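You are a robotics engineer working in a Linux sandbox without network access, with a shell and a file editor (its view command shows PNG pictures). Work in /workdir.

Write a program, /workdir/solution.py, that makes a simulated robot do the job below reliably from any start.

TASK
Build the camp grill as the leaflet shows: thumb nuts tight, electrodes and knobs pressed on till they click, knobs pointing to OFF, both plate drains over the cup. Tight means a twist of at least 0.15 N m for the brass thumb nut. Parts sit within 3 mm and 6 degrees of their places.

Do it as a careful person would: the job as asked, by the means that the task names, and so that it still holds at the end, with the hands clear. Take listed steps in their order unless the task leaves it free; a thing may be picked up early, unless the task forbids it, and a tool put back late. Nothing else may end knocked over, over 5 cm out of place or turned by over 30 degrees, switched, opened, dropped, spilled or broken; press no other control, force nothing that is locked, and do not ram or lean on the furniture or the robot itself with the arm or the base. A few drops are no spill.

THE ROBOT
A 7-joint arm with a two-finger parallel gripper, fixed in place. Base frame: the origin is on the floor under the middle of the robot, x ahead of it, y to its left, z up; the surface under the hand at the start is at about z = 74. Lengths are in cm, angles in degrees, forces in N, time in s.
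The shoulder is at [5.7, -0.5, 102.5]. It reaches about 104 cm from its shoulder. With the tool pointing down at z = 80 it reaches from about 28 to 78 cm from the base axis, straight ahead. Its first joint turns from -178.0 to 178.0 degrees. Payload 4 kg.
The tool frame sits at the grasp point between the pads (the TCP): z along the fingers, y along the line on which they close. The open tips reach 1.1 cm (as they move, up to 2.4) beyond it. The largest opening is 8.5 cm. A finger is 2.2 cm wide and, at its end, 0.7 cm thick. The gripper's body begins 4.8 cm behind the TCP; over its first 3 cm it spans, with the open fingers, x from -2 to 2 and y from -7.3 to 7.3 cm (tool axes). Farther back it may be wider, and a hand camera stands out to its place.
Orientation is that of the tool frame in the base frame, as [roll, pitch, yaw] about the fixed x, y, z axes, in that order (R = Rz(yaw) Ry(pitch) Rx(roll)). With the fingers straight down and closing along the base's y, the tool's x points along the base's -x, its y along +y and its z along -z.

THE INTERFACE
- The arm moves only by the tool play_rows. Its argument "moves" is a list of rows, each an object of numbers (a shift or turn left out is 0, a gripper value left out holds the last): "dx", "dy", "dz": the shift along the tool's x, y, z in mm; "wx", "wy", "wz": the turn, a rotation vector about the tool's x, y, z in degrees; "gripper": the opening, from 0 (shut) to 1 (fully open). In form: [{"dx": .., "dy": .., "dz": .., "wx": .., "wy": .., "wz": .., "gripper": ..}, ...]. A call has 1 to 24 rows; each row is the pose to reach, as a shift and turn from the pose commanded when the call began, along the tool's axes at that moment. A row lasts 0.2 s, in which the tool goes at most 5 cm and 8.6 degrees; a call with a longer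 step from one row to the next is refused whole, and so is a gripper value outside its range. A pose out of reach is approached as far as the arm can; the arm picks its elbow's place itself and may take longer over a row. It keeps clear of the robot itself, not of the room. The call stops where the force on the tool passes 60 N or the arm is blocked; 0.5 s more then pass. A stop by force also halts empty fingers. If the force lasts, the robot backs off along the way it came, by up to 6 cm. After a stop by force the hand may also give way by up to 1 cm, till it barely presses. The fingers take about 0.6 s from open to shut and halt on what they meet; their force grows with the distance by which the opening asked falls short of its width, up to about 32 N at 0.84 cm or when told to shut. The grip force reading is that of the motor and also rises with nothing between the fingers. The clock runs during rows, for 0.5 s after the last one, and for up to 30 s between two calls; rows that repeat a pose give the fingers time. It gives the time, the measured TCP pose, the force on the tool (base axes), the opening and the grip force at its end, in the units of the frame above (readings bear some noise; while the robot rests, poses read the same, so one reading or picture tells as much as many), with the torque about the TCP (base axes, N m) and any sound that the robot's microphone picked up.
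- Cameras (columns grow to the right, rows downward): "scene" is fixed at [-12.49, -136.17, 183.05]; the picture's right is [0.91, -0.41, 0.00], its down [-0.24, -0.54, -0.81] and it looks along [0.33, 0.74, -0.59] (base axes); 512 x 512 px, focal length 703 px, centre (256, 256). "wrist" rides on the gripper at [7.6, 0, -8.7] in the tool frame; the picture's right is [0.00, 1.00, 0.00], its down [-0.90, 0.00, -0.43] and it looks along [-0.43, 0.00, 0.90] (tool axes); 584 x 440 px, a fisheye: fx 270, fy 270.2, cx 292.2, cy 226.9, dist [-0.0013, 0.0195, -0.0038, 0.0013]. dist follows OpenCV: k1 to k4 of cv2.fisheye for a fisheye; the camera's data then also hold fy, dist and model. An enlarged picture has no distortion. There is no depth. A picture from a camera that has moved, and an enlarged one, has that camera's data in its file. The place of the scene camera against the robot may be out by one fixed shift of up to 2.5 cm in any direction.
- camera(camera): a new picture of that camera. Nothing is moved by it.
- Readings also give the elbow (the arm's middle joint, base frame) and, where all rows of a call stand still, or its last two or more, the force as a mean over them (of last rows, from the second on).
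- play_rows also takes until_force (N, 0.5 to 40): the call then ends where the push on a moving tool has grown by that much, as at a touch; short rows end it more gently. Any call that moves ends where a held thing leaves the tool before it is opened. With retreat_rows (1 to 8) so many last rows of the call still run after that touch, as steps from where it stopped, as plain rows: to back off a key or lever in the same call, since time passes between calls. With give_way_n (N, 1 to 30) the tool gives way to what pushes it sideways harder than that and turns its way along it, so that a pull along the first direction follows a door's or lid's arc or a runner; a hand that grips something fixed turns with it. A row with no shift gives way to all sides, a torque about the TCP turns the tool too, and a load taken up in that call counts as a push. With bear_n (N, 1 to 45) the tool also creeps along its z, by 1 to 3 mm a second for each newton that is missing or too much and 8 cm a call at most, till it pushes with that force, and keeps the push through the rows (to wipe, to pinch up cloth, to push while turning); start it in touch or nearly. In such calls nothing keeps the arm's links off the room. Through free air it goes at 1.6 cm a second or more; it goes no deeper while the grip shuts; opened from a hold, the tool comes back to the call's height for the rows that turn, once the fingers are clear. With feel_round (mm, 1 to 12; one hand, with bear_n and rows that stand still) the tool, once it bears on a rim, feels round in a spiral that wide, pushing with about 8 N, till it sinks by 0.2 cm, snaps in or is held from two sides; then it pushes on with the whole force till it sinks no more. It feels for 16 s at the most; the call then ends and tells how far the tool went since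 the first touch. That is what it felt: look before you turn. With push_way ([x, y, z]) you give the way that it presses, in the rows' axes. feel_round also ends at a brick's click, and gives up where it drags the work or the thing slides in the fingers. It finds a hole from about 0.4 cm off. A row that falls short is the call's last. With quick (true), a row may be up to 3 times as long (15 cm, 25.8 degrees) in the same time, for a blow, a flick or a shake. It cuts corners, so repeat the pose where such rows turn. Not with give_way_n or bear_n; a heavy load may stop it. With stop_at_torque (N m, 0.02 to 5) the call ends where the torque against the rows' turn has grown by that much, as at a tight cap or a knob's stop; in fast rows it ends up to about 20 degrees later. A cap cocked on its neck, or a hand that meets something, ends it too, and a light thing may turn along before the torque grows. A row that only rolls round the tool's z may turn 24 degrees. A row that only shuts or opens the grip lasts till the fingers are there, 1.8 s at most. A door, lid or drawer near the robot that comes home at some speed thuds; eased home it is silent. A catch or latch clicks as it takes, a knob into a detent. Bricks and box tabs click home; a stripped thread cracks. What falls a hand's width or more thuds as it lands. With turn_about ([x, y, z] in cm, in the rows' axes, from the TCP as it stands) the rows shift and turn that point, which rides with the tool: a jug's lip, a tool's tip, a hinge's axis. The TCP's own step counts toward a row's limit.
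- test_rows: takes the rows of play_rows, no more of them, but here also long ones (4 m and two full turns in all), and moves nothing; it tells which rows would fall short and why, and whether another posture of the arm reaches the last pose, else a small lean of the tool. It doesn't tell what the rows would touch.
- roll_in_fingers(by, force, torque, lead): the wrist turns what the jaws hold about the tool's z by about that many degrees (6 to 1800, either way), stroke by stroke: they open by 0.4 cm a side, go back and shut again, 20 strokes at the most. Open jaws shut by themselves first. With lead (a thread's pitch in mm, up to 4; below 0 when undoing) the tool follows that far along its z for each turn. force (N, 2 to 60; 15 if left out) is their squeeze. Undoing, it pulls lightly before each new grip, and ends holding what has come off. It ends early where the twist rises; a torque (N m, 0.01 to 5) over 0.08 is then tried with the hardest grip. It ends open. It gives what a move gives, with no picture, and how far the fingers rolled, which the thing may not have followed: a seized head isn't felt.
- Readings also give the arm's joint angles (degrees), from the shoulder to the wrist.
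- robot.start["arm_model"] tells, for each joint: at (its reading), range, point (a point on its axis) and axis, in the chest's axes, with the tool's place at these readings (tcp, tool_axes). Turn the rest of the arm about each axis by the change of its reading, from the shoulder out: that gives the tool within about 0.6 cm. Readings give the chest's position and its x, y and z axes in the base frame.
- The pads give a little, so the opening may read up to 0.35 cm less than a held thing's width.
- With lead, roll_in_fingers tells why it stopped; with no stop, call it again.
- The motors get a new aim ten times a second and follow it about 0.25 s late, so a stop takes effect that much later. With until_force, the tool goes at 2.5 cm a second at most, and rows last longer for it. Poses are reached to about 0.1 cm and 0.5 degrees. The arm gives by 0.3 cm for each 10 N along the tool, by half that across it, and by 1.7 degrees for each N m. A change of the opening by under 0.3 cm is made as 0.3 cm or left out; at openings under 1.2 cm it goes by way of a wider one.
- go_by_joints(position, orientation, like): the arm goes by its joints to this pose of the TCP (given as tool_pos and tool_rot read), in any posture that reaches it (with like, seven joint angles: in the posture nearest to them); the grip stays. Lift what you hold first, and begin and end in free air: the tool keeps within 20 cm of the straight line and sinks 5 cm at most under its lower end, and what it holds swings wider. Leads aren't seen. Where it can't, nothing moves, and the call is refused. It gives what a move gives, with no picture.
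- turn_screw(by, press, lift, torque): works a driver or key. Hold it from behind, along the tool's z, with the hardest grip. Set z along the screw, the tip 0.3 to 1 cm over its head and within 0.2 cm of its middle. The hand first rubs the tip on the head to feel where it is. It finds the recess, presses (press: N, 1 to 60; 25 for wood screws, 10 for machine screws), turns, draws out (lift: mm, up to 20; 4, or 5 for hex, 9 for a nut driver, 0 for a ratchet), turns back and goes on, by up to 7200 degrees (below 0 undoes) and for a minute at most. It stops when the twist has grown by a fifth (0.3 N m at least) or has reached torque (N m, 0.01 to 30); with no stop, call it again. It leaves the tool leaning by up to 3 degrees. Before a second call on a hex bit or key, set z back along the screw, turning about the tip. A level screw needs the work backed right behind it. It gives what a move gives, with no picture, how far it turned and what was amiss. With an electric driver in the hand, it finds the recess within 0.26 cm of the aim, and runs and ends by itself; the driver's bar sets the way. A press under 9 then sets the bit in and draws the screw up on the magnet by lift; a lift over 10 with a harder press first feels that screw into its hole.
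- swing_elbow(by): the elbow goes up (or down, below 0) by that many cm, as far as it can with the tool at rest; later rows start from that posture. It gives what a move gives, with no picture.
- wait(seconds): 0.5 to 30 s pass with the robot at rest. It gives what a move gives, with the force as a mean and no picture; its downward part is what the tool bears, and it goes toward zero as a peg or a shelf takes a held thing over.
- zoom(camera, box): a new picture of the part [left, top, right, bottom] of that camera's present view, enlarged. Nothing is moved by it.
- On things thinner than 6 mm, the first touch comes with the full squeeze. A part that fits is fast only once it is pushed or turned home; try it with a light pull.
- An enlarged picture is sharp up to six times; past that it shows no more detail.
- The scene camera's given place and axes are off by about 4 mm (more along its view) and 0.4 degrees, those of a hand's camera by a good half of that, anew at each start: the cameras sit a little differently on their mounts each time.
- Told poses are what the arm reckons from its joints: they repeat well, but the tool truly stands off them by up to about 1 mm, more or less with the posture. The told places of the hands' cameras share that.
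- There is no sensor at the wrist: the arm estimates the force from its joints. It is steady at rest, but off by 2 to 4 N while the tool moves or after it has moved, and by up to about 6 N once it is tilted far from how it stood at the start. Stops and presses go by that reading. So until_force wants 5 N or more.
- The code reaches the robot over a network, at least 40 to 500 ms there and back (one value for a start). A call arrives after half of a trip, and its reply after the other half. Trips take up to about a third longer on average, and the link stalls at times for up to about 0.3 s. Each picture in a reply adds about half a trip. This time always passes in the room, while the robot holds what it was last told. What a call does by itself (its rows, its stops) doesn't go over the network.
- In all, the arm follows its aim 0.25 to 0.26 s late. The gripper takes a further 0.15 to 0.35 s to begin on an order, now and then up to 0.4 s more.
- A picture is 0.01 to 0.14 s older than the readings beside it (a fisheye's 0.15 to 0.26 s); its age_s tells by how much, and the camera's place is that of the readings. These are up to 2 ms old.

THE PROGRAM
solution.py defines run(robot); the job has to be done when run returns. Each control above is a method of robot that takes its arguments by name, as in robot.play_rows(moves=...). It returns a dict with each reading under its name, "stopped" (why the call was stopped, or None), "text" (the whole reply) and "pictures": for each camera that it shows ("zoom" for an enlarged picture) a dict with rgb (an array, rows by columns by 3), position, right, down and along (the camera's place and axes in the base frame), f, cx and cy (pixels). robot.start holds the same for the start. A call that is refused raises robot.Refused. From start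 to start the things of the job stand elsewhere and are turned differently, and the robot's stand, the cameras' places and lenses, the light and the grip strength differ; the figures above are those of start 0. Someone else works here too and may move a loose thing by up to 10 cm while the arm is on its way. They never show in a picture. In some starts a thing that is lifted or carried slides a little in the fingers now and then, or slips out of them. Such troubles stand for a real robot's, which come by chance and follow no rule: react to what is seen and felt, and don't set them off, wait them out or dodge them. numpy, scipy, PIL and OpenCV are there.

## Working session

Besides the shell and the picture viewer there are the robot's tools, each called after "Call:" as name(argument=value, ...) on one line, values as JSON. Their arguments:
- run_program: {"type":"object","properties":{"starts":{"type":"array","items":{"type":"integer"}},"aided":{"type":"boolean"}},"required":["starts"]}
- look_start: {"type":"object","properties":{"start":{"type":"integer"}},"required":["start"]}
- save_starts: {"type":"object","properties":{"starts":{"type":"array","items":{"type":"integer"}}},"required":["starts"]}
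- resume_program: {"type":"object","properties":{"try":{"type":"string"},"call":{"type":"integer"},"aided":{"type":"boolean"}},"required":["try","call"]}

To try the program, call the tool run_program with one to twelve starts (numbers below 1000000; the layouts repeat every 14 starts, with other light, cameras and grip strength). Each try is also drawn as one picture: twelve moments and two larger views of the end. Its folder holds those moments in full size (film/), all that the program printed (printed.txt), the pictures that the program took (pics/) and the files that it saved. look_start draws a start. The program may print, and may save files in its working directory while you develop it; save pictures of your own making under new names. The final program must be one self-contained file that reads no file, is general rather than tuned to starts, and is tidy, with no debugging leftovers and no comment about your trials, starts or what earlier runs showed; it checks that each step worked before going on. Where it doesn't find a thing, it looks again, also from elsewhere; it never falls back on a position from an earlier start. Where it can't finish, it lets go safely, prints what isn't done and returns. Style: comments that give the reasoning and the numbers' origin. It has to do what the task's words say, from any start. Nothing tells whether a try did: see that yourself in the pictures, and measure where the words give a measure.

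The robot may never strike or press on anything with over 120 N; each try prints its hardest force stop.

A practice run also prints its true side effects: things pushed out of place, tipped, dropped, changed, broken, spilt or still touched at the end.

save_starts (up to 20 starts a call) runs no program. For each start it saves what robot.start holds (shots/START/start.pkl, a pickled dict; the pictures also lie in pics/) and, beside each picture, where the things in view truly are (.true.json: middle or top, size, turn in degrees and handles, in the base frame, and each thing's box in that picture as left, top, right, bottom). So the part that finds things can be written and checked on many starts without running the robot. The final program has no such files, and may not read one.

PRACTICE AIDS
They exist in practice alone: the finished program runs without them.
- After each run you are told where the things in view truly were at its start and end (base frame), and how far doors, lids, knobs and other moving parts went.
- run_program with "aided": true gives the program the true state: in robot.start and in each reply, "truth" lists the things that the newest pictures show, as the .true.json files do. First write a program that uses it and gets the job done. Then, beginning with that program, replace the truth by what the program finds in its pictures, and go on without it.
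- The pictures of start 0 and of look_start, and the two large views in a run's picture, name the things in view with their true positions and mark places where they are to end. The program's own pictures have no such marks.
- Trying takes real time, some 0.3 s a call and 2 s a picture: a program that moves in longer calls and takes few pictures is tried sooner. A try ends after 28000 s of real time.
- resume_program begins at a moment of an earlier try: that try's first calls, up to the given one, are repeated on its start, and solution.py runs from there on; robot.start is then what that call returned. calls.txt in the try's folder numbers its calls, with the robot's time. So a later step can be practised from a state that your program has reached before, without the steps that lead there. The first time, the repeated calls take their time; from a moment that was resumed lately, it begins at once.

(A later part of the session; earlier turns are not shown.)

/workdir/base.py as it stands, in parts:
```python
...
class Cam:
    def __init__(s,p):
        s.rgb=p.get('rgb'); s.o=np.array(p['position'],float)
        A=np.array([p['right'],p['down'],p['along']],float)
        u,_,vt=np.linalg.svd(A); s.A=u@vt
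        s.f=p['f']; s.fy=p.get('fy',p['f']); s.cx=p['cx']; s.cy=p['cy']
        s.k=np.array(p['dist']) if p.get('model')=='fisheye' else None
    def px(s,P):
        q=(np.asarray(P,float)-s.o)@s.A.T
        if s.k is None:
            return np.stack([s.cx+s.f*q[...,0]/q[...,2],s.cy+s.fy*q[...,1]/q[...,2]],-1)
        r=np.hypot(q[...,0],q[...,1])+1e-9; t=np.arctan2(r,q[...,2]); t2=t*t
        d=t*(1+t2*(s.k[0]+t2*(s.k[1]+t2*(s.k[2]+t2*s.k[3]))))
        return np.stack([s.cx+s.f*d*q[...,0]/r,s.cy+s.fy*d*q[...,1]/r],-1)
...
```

```bash
mkdir -p /workdir/src && cd /workdir && cat > src/a_geometry.py <<'EOF'
import cv2
import numpy as np
from scipy.spatial import ConvexHull
from scipy.spatial.transform import Rotation

EX, EY, EZ = np.eye(3)


# ---------------------------------------------------------------- poses (4 x 4 matrices, cm and degrees)

def unit(v):
    v = np.asarray(v, float)
    return v / np.linalg.norm(v, axis=-1, keepdims=True).clip(1e-12)


def rot(axis, degrees):
    return Rotation.from_rotvec(unit(axis) * degrees, degrees=True).as_matrix()


def rotvec(R):
    return Rotation.from_matrix(R[:3, :3]).as_rotvec(degrees=True)


def pose(R=None, p=(0, 0, 0)):
    T = np.eye(4)
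    if R is not None:
        T[:3, :3] = R
    T[:3, 3] = p
    return T


def flat_pose(x, y, z, yaw=0.0):
    return pose(rot(EZ, yaw), (x, y, z))


def inv(T):
    return pose(T[:3, :3].T, -T[:3, :3].T @ T[:3, 3])


def apply(T, points):
    return np.asarray(points, float) @ T[:3, :3].T + T[:3, 3]


def shifted(T, by):
    return pose(T[:3, :3], T[:3, 3] + by)


def turned(T, R, about):
    return pose(R @ T[:3, :3], about + R @ (T[:3, 3] - about))


def heading(v):
    return float(np.degrees(np.arctan2(v[1], v[0])))


def towards(degrees):
    return np.array([np.cos(np.radians(degrees)), np.sin(np.radians(degrees)), 0.0])


def wrap(degrees, period=360.0):
    return (degrees + period / 2) % period - period / 2


def angle(a, b):
    return float(np.degrees(np.arccos(np.clip(unit(a) @ unit(b), -1, 1))))


def align(a, b):
    """The smallest rotation that takes direction a to direction b."""
    axis = np.cross(a, b)
    return rot(axis, angle(a, b)) if np.linalg.norm(axis) > 1e-9 else np.eye(3)


def hand_down(camera_heading):
    """Tool axes with the fingers straight down and the camera on the side of this heading."""
    x = towards(camera_heading)
    return np.c_[x, np.cross(-EZ, x), -EZ]


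# ---------------------------------------------------------------- shapes: unions of convex solids, with their edges

class Solid:
    """A convex body lofted through rings of points; each edge keeps the normals of its two faces."""

    def __init__(self, rings, drawn=True):
        rings = np.asarray(rings, float)
        self.corners = rings.reshape(-1, 3)
        self.middle = self.corners.mean(0)
        self.radius = np.linalg.norm(self.corners - self.middle, axis=1).max()
        self.planes = np.unique(ConvexHull(self.corners).equations.round(4), axis=0)
        following = np.roll(rings, -1, axis=1)
        sides = unit(np.cross(following[1:] - rings[:-1], rings[1:] - following[:-1]))
        outward = rings[:-1] + following[:-1] - 2 * rings[:-1].mean(1, keepdims=True)
        sides *= np.sign((sides * outward).sum())
        cap = np.broadcast_to(unit(np.cross(rings[0] - rings[0].mean(0), following[0] - rings[0]).sum(0)), rings[:1].shape)
        cap = cap * np.sign(cap[0, 0] @ (rings[-1].mean(0) - rings[0].mean(0)))
        faces = np.concatenate([-cap, sides, cap])
        around = np.stack([rings, following, faces[:-1], faces[1:]], 2).reshape(-1, 4, 3)
        along = np.stack([rings[:-1], rings[1:], sides, np.roll(sides, 1, axis=1)], 2).reshape(-1, 4, 3)
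        self.edges = np.concatenate([around, along]) if drawn else np.zeros((0, 4, 3))


def prism(outline, low, high, axes=(0, 1, 2), drawn=True):
    """An outline in two of the axes, drawn out along the third."""
    rings = np.zeros((2, len(outline), 3))
    rings[:, :, axes[:2]] = outline
    rings[:, :, axes[2]] = [[low], [high]]
    return Solid(rings, drawn)


def block(x0, x1, y0, y1, z0, z1, drawn=True):
    return prism([(x0, y0), (x1, y0), (x1, y1), (x0, y1)], z0, z1, drawn=drawn)


def circle(x, y, z, r, count=24):
    a = np.arange(count) * 2 * np.pi / count
    return np.c_[x + r * np.cos(a), y + r * np.sin(a), np.full(count, z)]


def lathe(profile, x=0.0, y=0.0, along_y=False, count=24, drawn=True):
    """A convex profile of (radius, height) pairs turned about a z axis, or about the y axis."""
    rings = np.array([circle(x, y, z, r, count) for r, z in profile])
    return Solid(rings[:, :, [0, 2, 1]] if along_y else rings, drawn)


def mark(points, normal):
    """A closed line on a face, such as a hole's rim or a painted sign."""
    points = np.asarray(points, float)
    normal = np.broadcast_to(unit(normal), points.shape)
    return np.stack([points, np.roll(points, -1, axis=0), normal, normal], 1)


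class Shape:
    SHARP = np.cos(np.radians(28))  # flatter creases only show where they are the outline

    def __init__(self, solids, marks=(), spacing=0.3, counts=None):
        self.solids = solids
        self.corners = np.concatenate([s.corners for s in solids])
        self.middle = (self.corners.min(0) + self.corners.max(0)) / 2
        self.radius = np.linalg.norm(self.corners - self.middle, axis=1).max()
        edges = np.concatenate([s.edges for s in solids] + list(marks))
        sharp = (edges[:, 2] * edges[:, 3]).sum(1) < self.SHARP
        sharp[len(edges) - sum(len(m) for m in marks):] = True
        length = np.linalg.norm(edges[:, 1] - edges[:, 0], axis=1)
        self.counts = np.maximum(1, np.round(length / spacing)).astype(int) if counts is None else counts
        index = np.repeat(np.arange(len(edges)), self.counts)
        part = np.concatenate([(np.arange(n) + 0.5) / n for n in self.counts])[:, None]
        edges = edges[index]
        self.points = edges[:, 0] * (1 - part) + edges[:, 1] * part
        self.tangents = unit(edges[:, 1] - edges[:, 0])
        self.normals = edges[:, 2:]
        self.sharp = sharp[index]
        self.weights = np.minimum(1.0, (length / self.counts / spacing)[index])

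    def facing(self, eye):
        """Indices of the edge points that show as a line from this eye point, were nothing in front of them."""
        front = np.einsum('nij,nj->ni', self.normals, unit(eye - self.points)) > 0
        return np.flatnonzero((front[:, 0] != front[:, 1]) | (self.sharp & front[:, 0]))

    def hides(self, points, eye, grow=-0.015):
        """Which points have a solid between them and the eye (each ray is clipped by the solid's planes)."""
        hidden = np.zeros(len(points), bool)
        rays = eye - points
        lengths = (rays * rays).sum(1)
        for solid in self.solids:
            to_middle = solid.middle - points
            nearest = ((to_middle * rays).sum(1) / lengths).clip(0, 1)
            miss = ((to_middle - nearest[:, None] * rays) ** 2).sum(1)
            test = np.flatnonzero((miss < (solid.radius + grow + 0.05) ** 2) & ~hidden)
            if len(test):
                height = points[test] @ solid.planes[:, :3].T + solid.planes[:, 3] - grow
                rate = rays[test] @ solid.planes[:, :3].T
                rate[np.abs(rate) < 1e-9] = 1e-9
                cross = -height / rate
                enter = np.where(rate < 0, cross, 0).max(1)
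                leave = np.where(rate > 0, cross, 1).min(1)
                hidden[test] = enter < leave
        return hidden

    def gap(self, points):
        """A lower bound of each point's distance from the shape; below 0 inside."""
        return np.min([(points @ s.planes[:, :3].T + s.planes[:, 3]).max(1) for s in self.solids], axis=0)


# ---------------------------------------------------------------- pictures

class Picture:
    """A picture with its camera model. `told` is the camera's pose as reported, `mount` the error of that pose."""

    def __init__(self, data, mount=None):
        self.rgb = data.get('rgb')
        u, _, vt = np.linalg.svd(np.array([data['right'], data['down'], data['along']], float).T)
        self.told = pose(u @ vt, data['position'])
        self.mount = np.eye(4) if mount is None else mount
        self.focal = np.array([data['f'], data.get('fy', data['f'])], float)
        self.centre = np.array([data['cx'], data['cy']], float) - 0.5
        self.dist = np.array(data['dist'], float) if data.get('model') == 'fisheye' else None
        self.blockers = []
        self._slopes = None

    @property
    def pose(self):
        return self.told @ self.mount

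    @property
    def eye(self):
        return self.pose[:3, 3]

    def _bent(self, t):
        return t * (1 + np.polyval(self.dist[::-1], t * t) * t * t)

    def pixel(self, points):
        q = apply(inv(self.pose), points)
        if self.dist is None:
            return self.centre + self.focal * q[..., :2] / q[..., 2:].clip(1e-3)
        r = np.linalg.norm(q[..., :2], axis=-1, keepdims=True) + 1e-9
        return self.centre + self.focal * q[..., :2] / r * self._bent(np.arctan2(r, q[..., 2:]).clip(0, 1.6))

    def ray(self, pixels):
        xy = (np.asarray(pixels, float) - self.centre) / self.focal
        r = np.linalg.norm(xy, axis=-1, keepdims=True) + 1e-9
        t = np.arctan(r) if self.dist is None else r
        for _ in range(0 if self.dist is None else 6):
            t = t * r / self._bent(t)
        return np.concatenate([np.sin(t) * xy / r, np.cos(t)], -1) @ self.pose[:3, :3].T

    def on_level(self, pixels, z):
        d = self.ray(pixels)
        return self.eye + d * (z - self.eye[2]) / d[..., 2:]

    def inside(self, pixels, margin=0):
        size = np.array(self.rgb.shape[1::-1])
        return ((pixels >= margin) & (pixels <= size - 1 - margin)).all(-1)

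    def blocked(self, points):
        """Which points are behind the things known to stand in this picture: the hand, a held part, the box."""
        hidden = np.zeros(len(points), bool)
        for shape, T, grow in self.blockers:
            hidden |= shape.hides(apply(inv(T), points), apply(inv(T), self.eye), grow)
        return hidden

    @property
    def slopes(self):
        """Colour gradients. The square root lifts edges on the dark parts; the unit is the picture's own grain."""
        if self._slopes is None:
            image = cv2.GaussianBlur(np.sqrt(self.rgb.astype(np.float32) + 6), (0, 0), 0.9)
            gx, gy = (cv2.Sobel(image, cv2.CV_32F, *order, scale=1 / 8) for order in ((1, 0), (0, 1)))
            grain = np.median(np.sqrt((gx * gx + gy * gy).sum(2))[::4, ::4]) + 0.02
            self._slopes = gx / grain, gy / grain
        return self._slopes


def sample(image, pixels):
    """Bilinear lookup at an array (rows, columns, 2) of pixel places."""
    pixels = pixels.astype(np.float32)
    return cv2.remap(image, pixels[..., 0], pixels[..., 1], cv2.INTER_LINEAR, borderMode=cv2.BORDER_REPLICATE)


# ---------------------------------------------------------------- fitting a shape's edges to pictures

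class Edges:
    """The visible edge points of a posed shape in one picture, and the picture's edges found across them."""
    PEAKS = 5

    def __init__(self, shape, T, picture, reach, most=700, keep=None):
        eye = apply(inv(T), picture.eye)
        index = shape.facing(eye)
        if keep is not None:
            index = index[keep(shape.points[index])]
        index = index[picture.inside(picture.pixel(apply(T, shape.points[index])), 4)]
        index = index[~shape.hides(shape.points[index], eye)]
        index = index[~picture.blocked(apply(T, shape.points[index]))]
        if len(index) > most:
            index = index[np.linspace(0, len(index) - 1, most).astype(int)]
        points = apply(T, shape.points[index])
        pixels = picture.pixel(points)
        # derivative[n, k]: how pixel n moves when its point moves along base axis k
        derivative = (picture.pixel(points[:, None] + 0.01 * np.eye(3)) - pixels[:, None]) / 0.01
        scale = np.linalg.norm(derivative, axis=(1, 2)) / np.sqrt(2)
        along = np.einsum('nk,nkc->nc', shape.tangents[index] @ T[:3, :3].T, derivative)
        self.weights = shape.weights[index] * np.minimum(1, 1.5 * np.linalg.norm(along, axis=1) / scale)
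        along = unit(along)
        self.across = along[:, ::-1] * [1, -1]
        self.index, self.points, self.pixels, self.picture = index, points, pixels, picture
        self.pull = np.einsum('nkc,nc->nk', derivative, self.across)
        self.scale = float(np.median(scale)) if len(index) else 1.0
        self.reach = int(np.clip(reach * self.scale, 5, 70))
        self.offsets = self.strengths = np.zeros((0, self.PEAKS))
        self.profile = np.zeros((0, 2 * self.reach + 1), np.float32)
        if len(index):
            self._find_peaks(along)

    def _find_peaks(self, along):
        steps = np.arange(-self.reach, self.reach + 1)
        line = self.pixels[:, None] + steps[:, None] * self.across[:, None]
        gx, gy = (sum(sample(g, line + k * along[:, None]) for k in (-2, 0, 2)) / 3 for g in self.picture.slopes)
        ax, ay = self.across[:, 0, None, None], self.across[:, 1, None, None]
        response = np.linalg.norm(gx * ax + gy * ay, axis=2)
        askew = np.linalg.norm(gx * ay - gy * ax, axis=2)
        value = np.maximum(0, response - 1.5 * askew) ** 2 * self.picture.inside(line)
        value = value / (value + 3.0 ** 2)  # an edge three times the grain counts half
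        left, mid, right = response[:, :-2], response[:, 1:-1], response[:, 2:]
        peaks = np.where((mid > left) & (mid >= right), value[:, 1:-1], 0)
        self.profile[:, 1:-1] = peaks
        best = np.argsort(-peaks * (1 - 0.5 * np.abs(steps[1:-1]) / self.reach), axis=1)[:, :self.PEAKS]
        fine = 0.5 * (left - right) / np.minimum(left - 2 * mid + right, -1e-6)
        self.offsets = steps[1:-1][best] + np.take_along_axis(fine, best, 1).clip(-0.5, 0.5)
        self.strengths = np.take_along_axis(peaks, best, 1)

    def motion(self, pivot):
        """Pixels across each edge for a shift (cm) and a turn (degrees) of the shape about the pivot."""
        return np.c_[self.pull, np.radians(np.cross(self.points - pivot, self.pull))]

    def support(self, width=1.5):
        """For each point, how well an edge of the picture lies on it (0 to 1)."""
        return (self.strengths * np.exp(-0.5 * (self.offsets / width) ** 2)).max(1, initial=0)


def best_guess(found, jacobians, spread, width, rng):
    """Random search, narrowed round by round, for the step that puts most model edges on picture edges."""
    tables = []
    for e in found:
        blur = max(1.0, width * e.scale)
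        kernel = np.exp(-0.5 * (np.arange(-int(2 * blur), int(2 * blur) + 1) / blur) ** 2)
        padded = np.pad(e.profile, ((0, 0), (len(kernel) // 2,) * 2))
        table = np.max([k * padded[:, i:i + e.profile.shape[1]] for i, k in enumerate(kernel)], axis=0)
        table[:, [0, -1]] = 0
        tables.append(table * e.weights[:, None])
    total = sum(e.weights.sum() for e in found)
    elite = np.zeros((1, len(spread)))
    for size in (1.0, 0.35, 0.15, 0.07):
        tries = np.r_[elite, elite[rng.integers(len(elite), size=1200)] + rng.normal(size=(1200, len(spread))) * spread * size]
        score = -0.004 * total * ((tries / spread) ** 2).sum(1)
        for e, J, table in zip(found, jacobians, tables):
            column = np.rint(tries @ J.T + e.reach).astype(int).clip(0, 2 * e.reach)
            score += table[np.arange(len(J)), column].sum(1)
        elite = tries[np.argsort(-score)[:25]]
    return elite[0]


def settle(found, jacobians, spread, step, so_far, widths=(3.0, 2.0, 1.5, 1.2, 1.2)):
    """Least squares with soft matches between model and picture edges; returns the step and its covariance."""
    J = np.concatenate(jacobians)
    offsets, strengths, weights = (np.concatenate([getattr(e, k) for e in found]) for k in ('offsets', 'strengths', 'weights'))
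    for width in widths:
        match = strengths * np.exp(-0.5 * ((offsets - (J @ step)[:, None]) / width) ** 2)
        # Neighbouring points share their errors, so each counts as a tenth of a measurement good to 1 px.
        match *= (0.1 * weights / (match.sum(1) + 0.1))[:, None]
        information = J.T @ (J * match.sum(1)[:, None]) + np.diag(spread ** -2.0)
        step = np.linalg.solve(information, J.T @ (match * offsets).sum(1) - so_far / spread ** 2)
    return step, np.linalg.inv(information)


def moved(T, twist, pivot):
    return shifted(turned(T, Rotation.from_rotvec(twist[3:], degrees=True).as_matrix(), pivot), twist[:3])


def support(found):
    total = sum(e.weights.sum() for e in found)
    return float(sum(e.support() @ e.weights for e in found) / (total + 10))


def fit(shape, T, pictures, freedom, pivot=None, keep=None, search=True):
    """Moves a shape onto the pictures. Each row of freedom is a twist that it may be off by (one sigma).

    Returns the pose, the share of its visible edges that the pictures show, and the sigma left along each row
    as a share of that row.
    """
    freedom = np.asarray(freedom, float)
    pivot = apply(T, shape.middle) if pivot is None else pivot
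    spread, so_far = np.ones(len(freedom)), np.zeros(len(freedom))
    slack = np.linalg.norm(freedom[:, :3], axis=1).max() + np.radians(np.linalg.norm(freedom[:, 3:], axis=1).max()) * shape.radius / 2
    rng = np.random.default_rng(0)
    covariance = np.diag(spread)
    for size in ((1.0, 0.4, 0, 0) if search else (0, 0)):
        found = [Edges(shape, T, p, max(0.15, 2.2 * slack * size), 350 if size else 900, keep) for p in pictures]
        found = [e for e in found if len(e.index)]
        if not found:
            return T, 0.0, spread
        jacobians = [e.motion(pivot) @ freedom.T for e in found]
        step = best_guess(found, jacobians, spread * size, 0.1 * slack * size, rng) if size else 0 * spread
        step, covariance = settle(found, jacobians, spread, step, so_far)
        so_far = so_far + step
        T = moved(T, step @ freedom, pivot)
        pivot = pivot + (step @ freedom)[:3]
    return T, support([Edges(shape, T, p, 0, 900, keep) for p in pictures]), np.sqrt(np.diag(covariance))


def on_table(shift, turn):
    """The freedom of a thing that rests on a level surface."""
    return np.diag([shift, shift, 0, 0, 0, turn])[[0, 1, 5]]
EOF
cat > dev.py <<'EOF'
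import json, sys, os, glob, pickle
sys.path.insert(0,'/workdir/src')
for _f in sorted(glob.glob('/workdir/src/[a-y]_*.py')): exec(compile(open(_f).read(),_f,'exec'))
np.set_printoptions(precision=3,suppress=True,linewidth=170)
def load(path,mount=None):
    path=path[:-4] if path.endswith('.png') else path
    p=json.load(open(path+'.json')); p['rgb']=cv2.imread(path+'.png')[...,::-1].copy(); return Picture(p,mount)
def zooms(run,mount=None): return {int(f.split('/')[-1].split('_')[0]):load(f,mount) for f in sorted(glob.glob(f'/workdir/runs/{run}/pics/*zoom.png'))}
def overlay(pic,items,k=1,gamma=1.0,keep=None):
    im=(255*(pic.rgb/255.)**gamma).astype(np.uint8)[...,::-1].copy()
    if k!=1: im=cv2.resize(im,None,fx=k,fy=k,interpolation=cv2.INTER_CUBIC)
    for shape,T in items:
        e=Edges(shape,T,pic,0,5000,keep)
        for (u,v),s in zip(e.pixels,e.support()):
            cv2.circle(im,(int(((u+.5)*k-.5)*16),int(((v+.5)*k-.5)*16)),12,(0,255,0) if s>.4 else (255,0,255),-1,cv2.LINE_AA,4)
    return im
def tile(ims,cols,out,size=None):
    if size: ims=[cv2.resize(i,None,fx=size/max(i.shape[:2]),fy=size/max(i.shape[:2]),interpolation=cv2.INTER_AREA) for i in ims]
    h=max(i.shape[0] for i in ims); w=max(i.shape[1] for i in ims)
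    W=np.zeros((h*((len(ims)+cols-1)//cols),w*cols,3),np.uint8)
    for i,im in enumerate(ims): W[i//cols*h:i//cols*h+im.shape[0],i%cols*w:i%cols*w+im.shape[1]]=im
    cv2.imwrite(out,W)
def fit_params(build,params,T,pics,free,freedom,cal=None,rounds=6,reach=0.35,sig=0.2,verbose=True,pic_slack=0.0):
    """params dict; free names; freedom rows for the pose; cal: sigma vector(6) for the mount or None"""
    params=dict(params); freedom=np.asarray(freedom,float).reshape(-1,6); mount=pics[0].mount.copy()
    n=len(free); m=len(freedom); c=0 if cal is None else 6
    spread=np.r_[np.full(n,sig),np.ones(m),cal if c else []]; so_far=np.zeros(len(spread))
    for it in range(rounds):
        S=build(params); D=[(build({**params,k:params[k]+0.01},S.counts).points-S.points)/0.01 for k in free]
        pivot=apply(T,S.middle)
        found=[Edges(S,T,p,reach,1500) for p in pics]; found=[e for e in found if len(e.index)]
        Js=[]
        for e in found:
            J=[np.array([((d[e.index]@T[:3,:3].T)*e.pull).sum(1) for d in D]).reshape(n,len(e.index)).T, e.motion(pivot)@freedom.T]
            if c:
                C=e.picture.pose; M=-e.motion(C[:3,3]); J.append(np.c_[M[:,:3]@C[:3,:3],M[:,3:]@C[:3,:3]])
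            Js.append(np.concatenate(J,1))
        w=max(1.3,reach*found[0].scale*0.6*0.6**it)
        step,cov=settle(found,Js,spread,0*spread,so_far*0.3,(w,w,w*.8,w*.8,max(1.2,w*.7)))
        so_far+=step
        for k,s in zip(free,step): params[k]+=s
        T=moved(T,step[n:n+m]@freedom,pivot)
        if c:
            mount=mount@moved(np.eye(4),step[-6:],np.zeros(3))
            for p in pics: p.mount=mount
        if verbose: print(it,round(w,1),round(support(found),3),end=' | ')
    sd=np.sqrt(np.diag(cov))
    if verbose:
        print(); print(', '.join(f'{k}={params[k]:.3f}({s:.3f})' for k,s in zip(free,sd)))
        print('pose',T[:3,3],heading(T[:3,0]),rotvec(T),'mount',mount[:3,3],rotvec(mount))
    return params,T,mount
EOF
cat > mbox.py <<'EOF'
from dev import *
P0=dict(W=15.6,yf=-6.3,yb=11.7,H=7.5,t=0.3,fl=2.0,z0=0.8,dy=-12.4,dz=5.2,rx=2.95,ry=-10.4,rz=3.5,rlz=4.3,div=0.2,dh=7.5,
 bx=7.75,sy=7.8,pr=0.7,pz=3.7,sr=0.25,sz=5.3,ex=3.0,ey=0.1,er=0.72,eh=0.35,ez=3.45,kx=9.3,ky=-9.6,kr=0.32,kz=7.0,kf=0.2,
 f0=-3.6,f1=-4.8,b0=3.7,b1=5.0,ni=0.95,nz=2.9,so=2.7,sh=4.2,fi=2.5,fh=5.0,ft=0.25,fx=1.3,
 c0=15.6,c1=15.85,c2=16.4,c3=16.7,cz=6.0,czl=2.8,ca=-3.5,cb=-1.3,cc=6.8,cd=9.0,ct=0.25,cx0=7.2,cx1=9.3)
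def build(p,counts=None):
    g=type('g',(),p); S=[];M=[]
    S+=[block(-g.W,g.W,g.yf,g.yb,g.z0,g.fl),block(-g.W,g.W,g.yf,g.yf+g.t,g.fl,g.H),block(-g.W,g.W,g.yb-g.t,g.yb,g.fl,g.H),block(-g.div,g.div,g.yf+g.t,g.yb-g.t,g.fl,g.dh)]
    S+=[block(-g.rx,g.rx,g.ry,g.yf,g.z0,g.rz),block(-g.rx,g.rx,g.dy,g.ry,g.z0,g.rlz)]
    for s in (-1,1):
        S+=[block(s*(g.W-g.t),s*g.W,g.yf,g.yb,g.fl,g.H),block(s*g.rx,s*g.W,g.dy,g.yf,g.z0,g.dz)]
        S+=[lathe([(g.pr,g.fl),(g.pr,g.pz)],s*g.bx,g.sy),lathe([(g.sr,g.pz),(g.sr,g.sz)],s*g.bx,g.sy,count=16),lathe([(g.er,g.fl),(g.er,g.ez)],s*g.ex,g.ey),lathe([(g.kr,g.dz),(g.kr,g.kz)],s*g.kx,g.ky,count=16)]
        M+=[mark(circle(s*g.ex,g.ey,g.ez,g.eh,16),EZ)]
        for a,b,d in ((g.f0,g.f1,-1),(g.b0,g.b1,1)):
            x=s*g.bx
            S+=[block(x-g.ni,x+g.ni,a,b,g.fl,g.nz)]
            for u in (-1,1):
                S+=[block(x+u*g.ni,x+u*g.so,a,b,g.fl,g.sh),block(x+u*g.fi,x+u*g.so,a,b+d*g.ft,g.sh,g.fh),block(x+u*g.fx,x+u*g.fi,b,b+d*g.ft,g.sh,g.fh)]
        for a,b,d in ((g.ca,g.cb,1),(g.cd,g.cc,-1)):
            S+=[block(s*g.W,s*g.c1,a+d*g.ct,b,g.czl,g.cz),block(s*g.c2,s*g.c3,a+d*g.ct,b,g.czl,g.cz),block(s*g.W,s*g.c3,a,a+d*g.ct,g.czl,g.cz)]
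        o=g.yb-g.W
        S+=[block(s*g.cx0,s*(g.cx1-g.ct),g.yb,g.c1+o,g.czl,g.cz),block(s*g.cx0,s*(g.cx1-g.ct),g.c2+o,g.c3+o,g.czl,g.cz),block(s*(g.cx1-g.ct),s*g.cx1,g.yb,g.c3+o,g.czl,g.cz)]
    return Shape(S,M,0.25,counts)
if __name__=='__main__':
    Z=zooms('006_start2'); pics=[v for k,v in Z.items() if k not in (14,15,16,17)]+[Z[14],Z[16]]
    T=flat_pose(48.1,9.2,74,-87)
    p,T,m=fit_params(build,P0,T,pics,[],on_table(.2,.5),cal=[.3,.3,.3,.4,.4,.4],rounds=5,reach=0.6)
    free=[k for k in P0 if k not in ('H','kf','c0','yb')]
    p,T,m=fit_params(build,P0,T,pics,free,np.diag([.2,.2,.2,0,0,.5])[[0,1,2,5]],cal=[.3,.3,.3,.4,.4,.4],rounds=7,reach=0.25)
    pickle.dump((p,T,m),open('box_fit.pkl','wb'))
    S=build(p)
    tile([overlay(Z[k],[(S,T)],1.5,0.7) for k in (22,23,30,40)],2,'pics/m1.png')
EOF
time python3 mbox.py
```

```text
Traceback (most recent call last):
  File "/workdir/mbox.py", line 27, in <module>
    p,T,m=fit_params(build,P0,T,pics,[],on_table(.2,.5),cal=[.3,.3,.3,.4,.4,.4],rounds=5,reach=0.6)
          ~~~~~~~~~~^^^^^^^^^^^^^^^^^^^^^^^^^^^^^^^^^^^^^^^^^^^^^^^^^^^^^^^^^^^^^^^^^^^^^^^^^^^^^^^
  File "/workdir/dev.py", line 31, in fit_params
    found=[Edges(S,T,p,reach,1500) for p in pics]; found=[e for e in found if len(e.index)]
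           ~~~~~^^^^^^^^^^^^^^^^^^
  File "/workdir/src/a_geometry.py", line 291, in __init__
    self._find_peaks(along)
    ~~~~~~~~~~~~~~~~^^^^^^^
  File "/workdir/src/a_geometry.py", line 304, in _find_peaks
    self.profile[:, 1:-1] = peaks
    ~~~~~~~~~~~~^^^^^^^^^
ValueError: could not broadcast input array from shape (1058,35) into shape (0,35)

real	0m0.979s
user	0m0.864s
sys	0m0.144s
```

View /workdir/pics/m1.png

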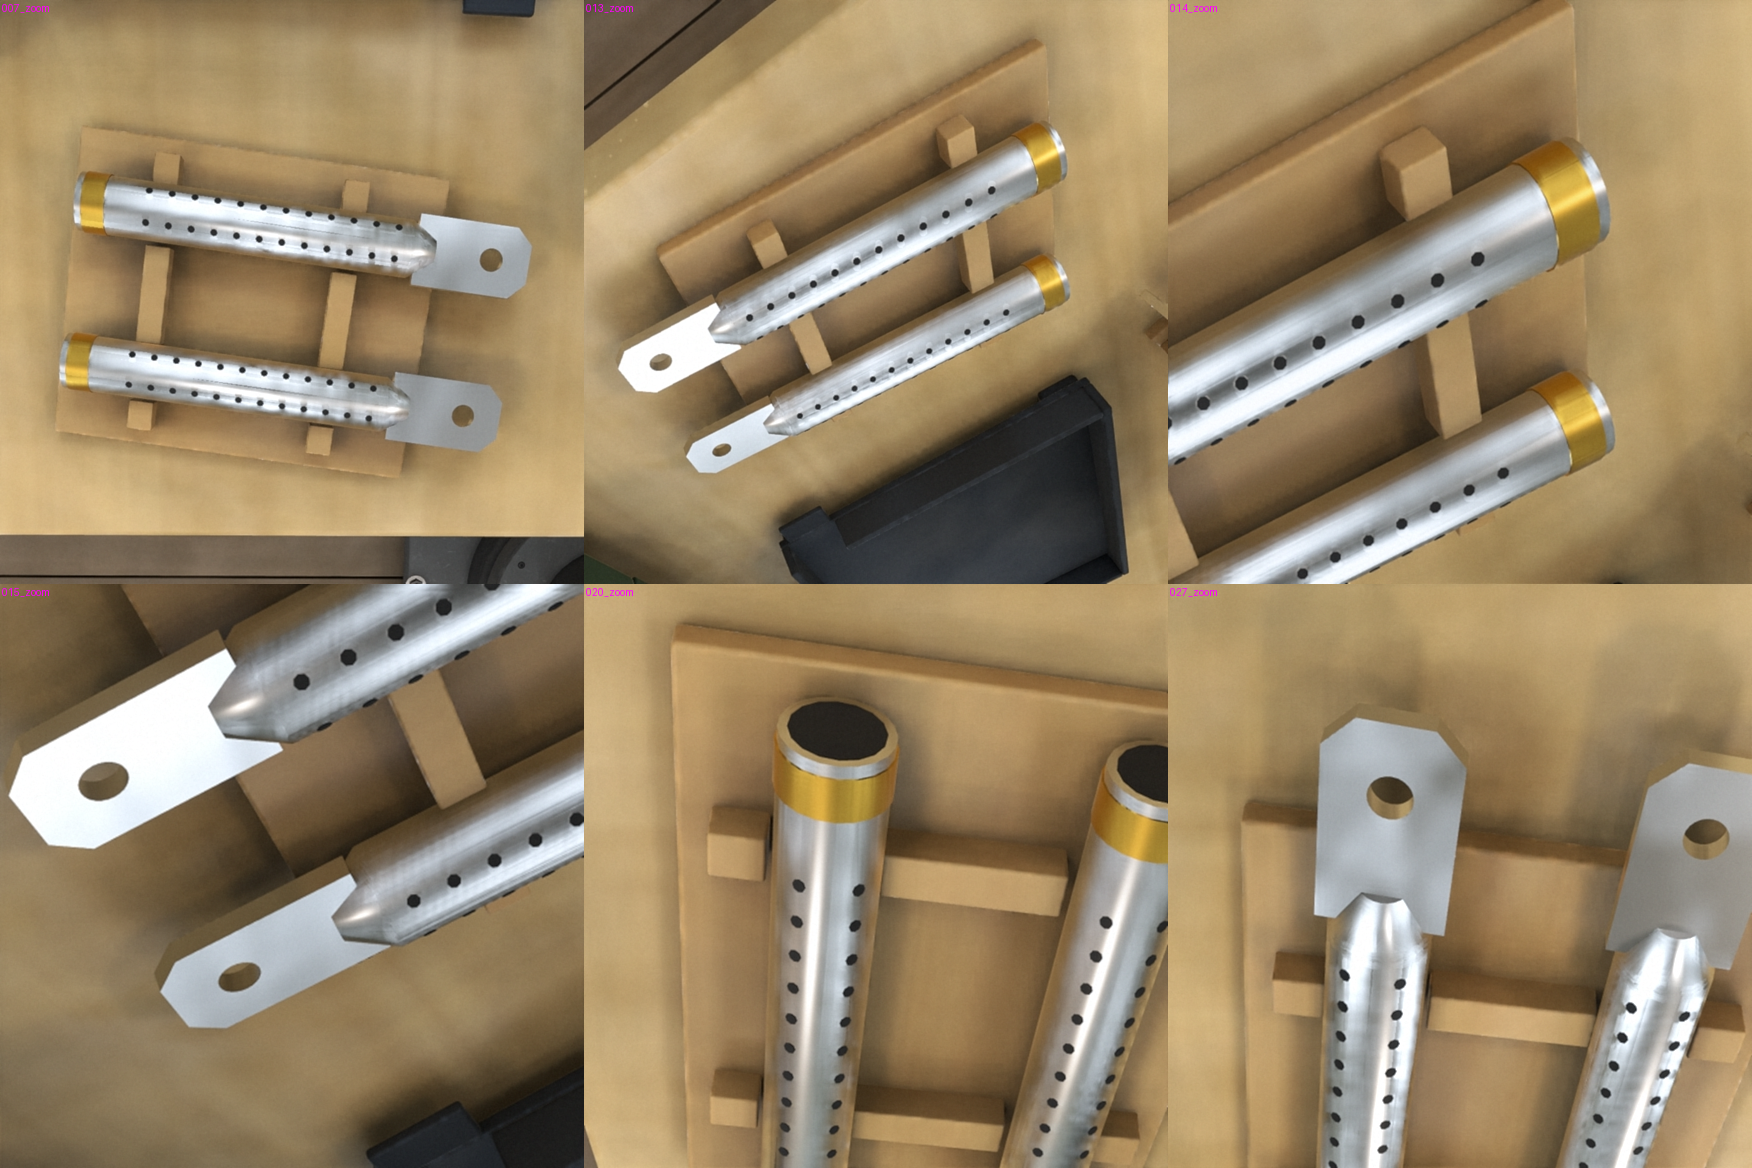

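```bash
cd /workdir && sed -i 's/self.profile = np.zeros((0, 2 \* self.reach + 1), np.float32)/self.profile = np.zeros((len(index), 2 * self.reach + 1), np.float32)/' src/a_geometry.py && time python3 mbox.py
```

```text
0 11.0 0.322 | 1 6.6 0.423 | 2 4.0 0.423 | 3 2.4 0.424 | 4 1.4 0.425 | 

pose [48.068  9.154 74.   ] -86.66263594385173 [  0.      0.    -86.663] mount [0.006 0.049 0.031] [-0.124 -0.082  0.04 ]
0 4.6 0.425 | 1 2.8 0.607 | 2 1.7 0.638 | 3 1.3 0.641 | 4 1.3 0.642 | 5 1.3 0.642 | 6 1.3 0.642 | 
W=15.502(0.005), yf=-6.290(0.005), t=0.265(0.002), fl=2.138(0.006), z0=1.632(0.024), dy=-12.288(0.007), dz=5.324(0.007), rx=2.902(0.006), ry=-10.306(0.014), rz=3.358(0.023), rlz=4.560(0.014), div=0.292(0.002), dh=7.503(0.006), bx=7.710(0.003), sy=7.717(0.007), pr=0.795(0.006), pz=3.850(0.018), sr=0.250(0.008), sz=5.411(0.033), ex=3.003(0.006), ey=0.113(0.007), er=0.796(0.005), eh=0.389(0.009), ez=3.631(0.013), kx=9.220(0.010), ky=-9.489(0.012), kr=0.374(0.007), kz=7.175(0.021), f0=-3.512(0.006), f1=-4.849(0.007), b0=3.729(0.005), b1=5.073(0.006), ni=0.991(0.005), nz=3.121(0.012), so=2.812(0.004), sh=4.399(0.008), fi=2.524(0.006), fh=5.010(0.007), ft=0.280(0.008), fx=1.412(0.011), c1=15.824(0.008), c2=16.302(0.007), c3=16.569(0.007), cz=6.008(0.012), czl=3.018(0.044), ca=-3.490(0.016), cb=-1.425(0.014), cc=6.828(0.021), cd=8.908(0.017), ct=0.296(0.015), cx0=7.209(0.015), cx1=9.297(0.015)
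pose [48.029  9.152 73.793] -86.71524104449038 [  0.      0.    -86.715] mount [-0.005 -0.097  0.262] [-0.225 -0.086  0.082]
real	0m16.475s
user	0m17.110s
sys	0m0.575s
```

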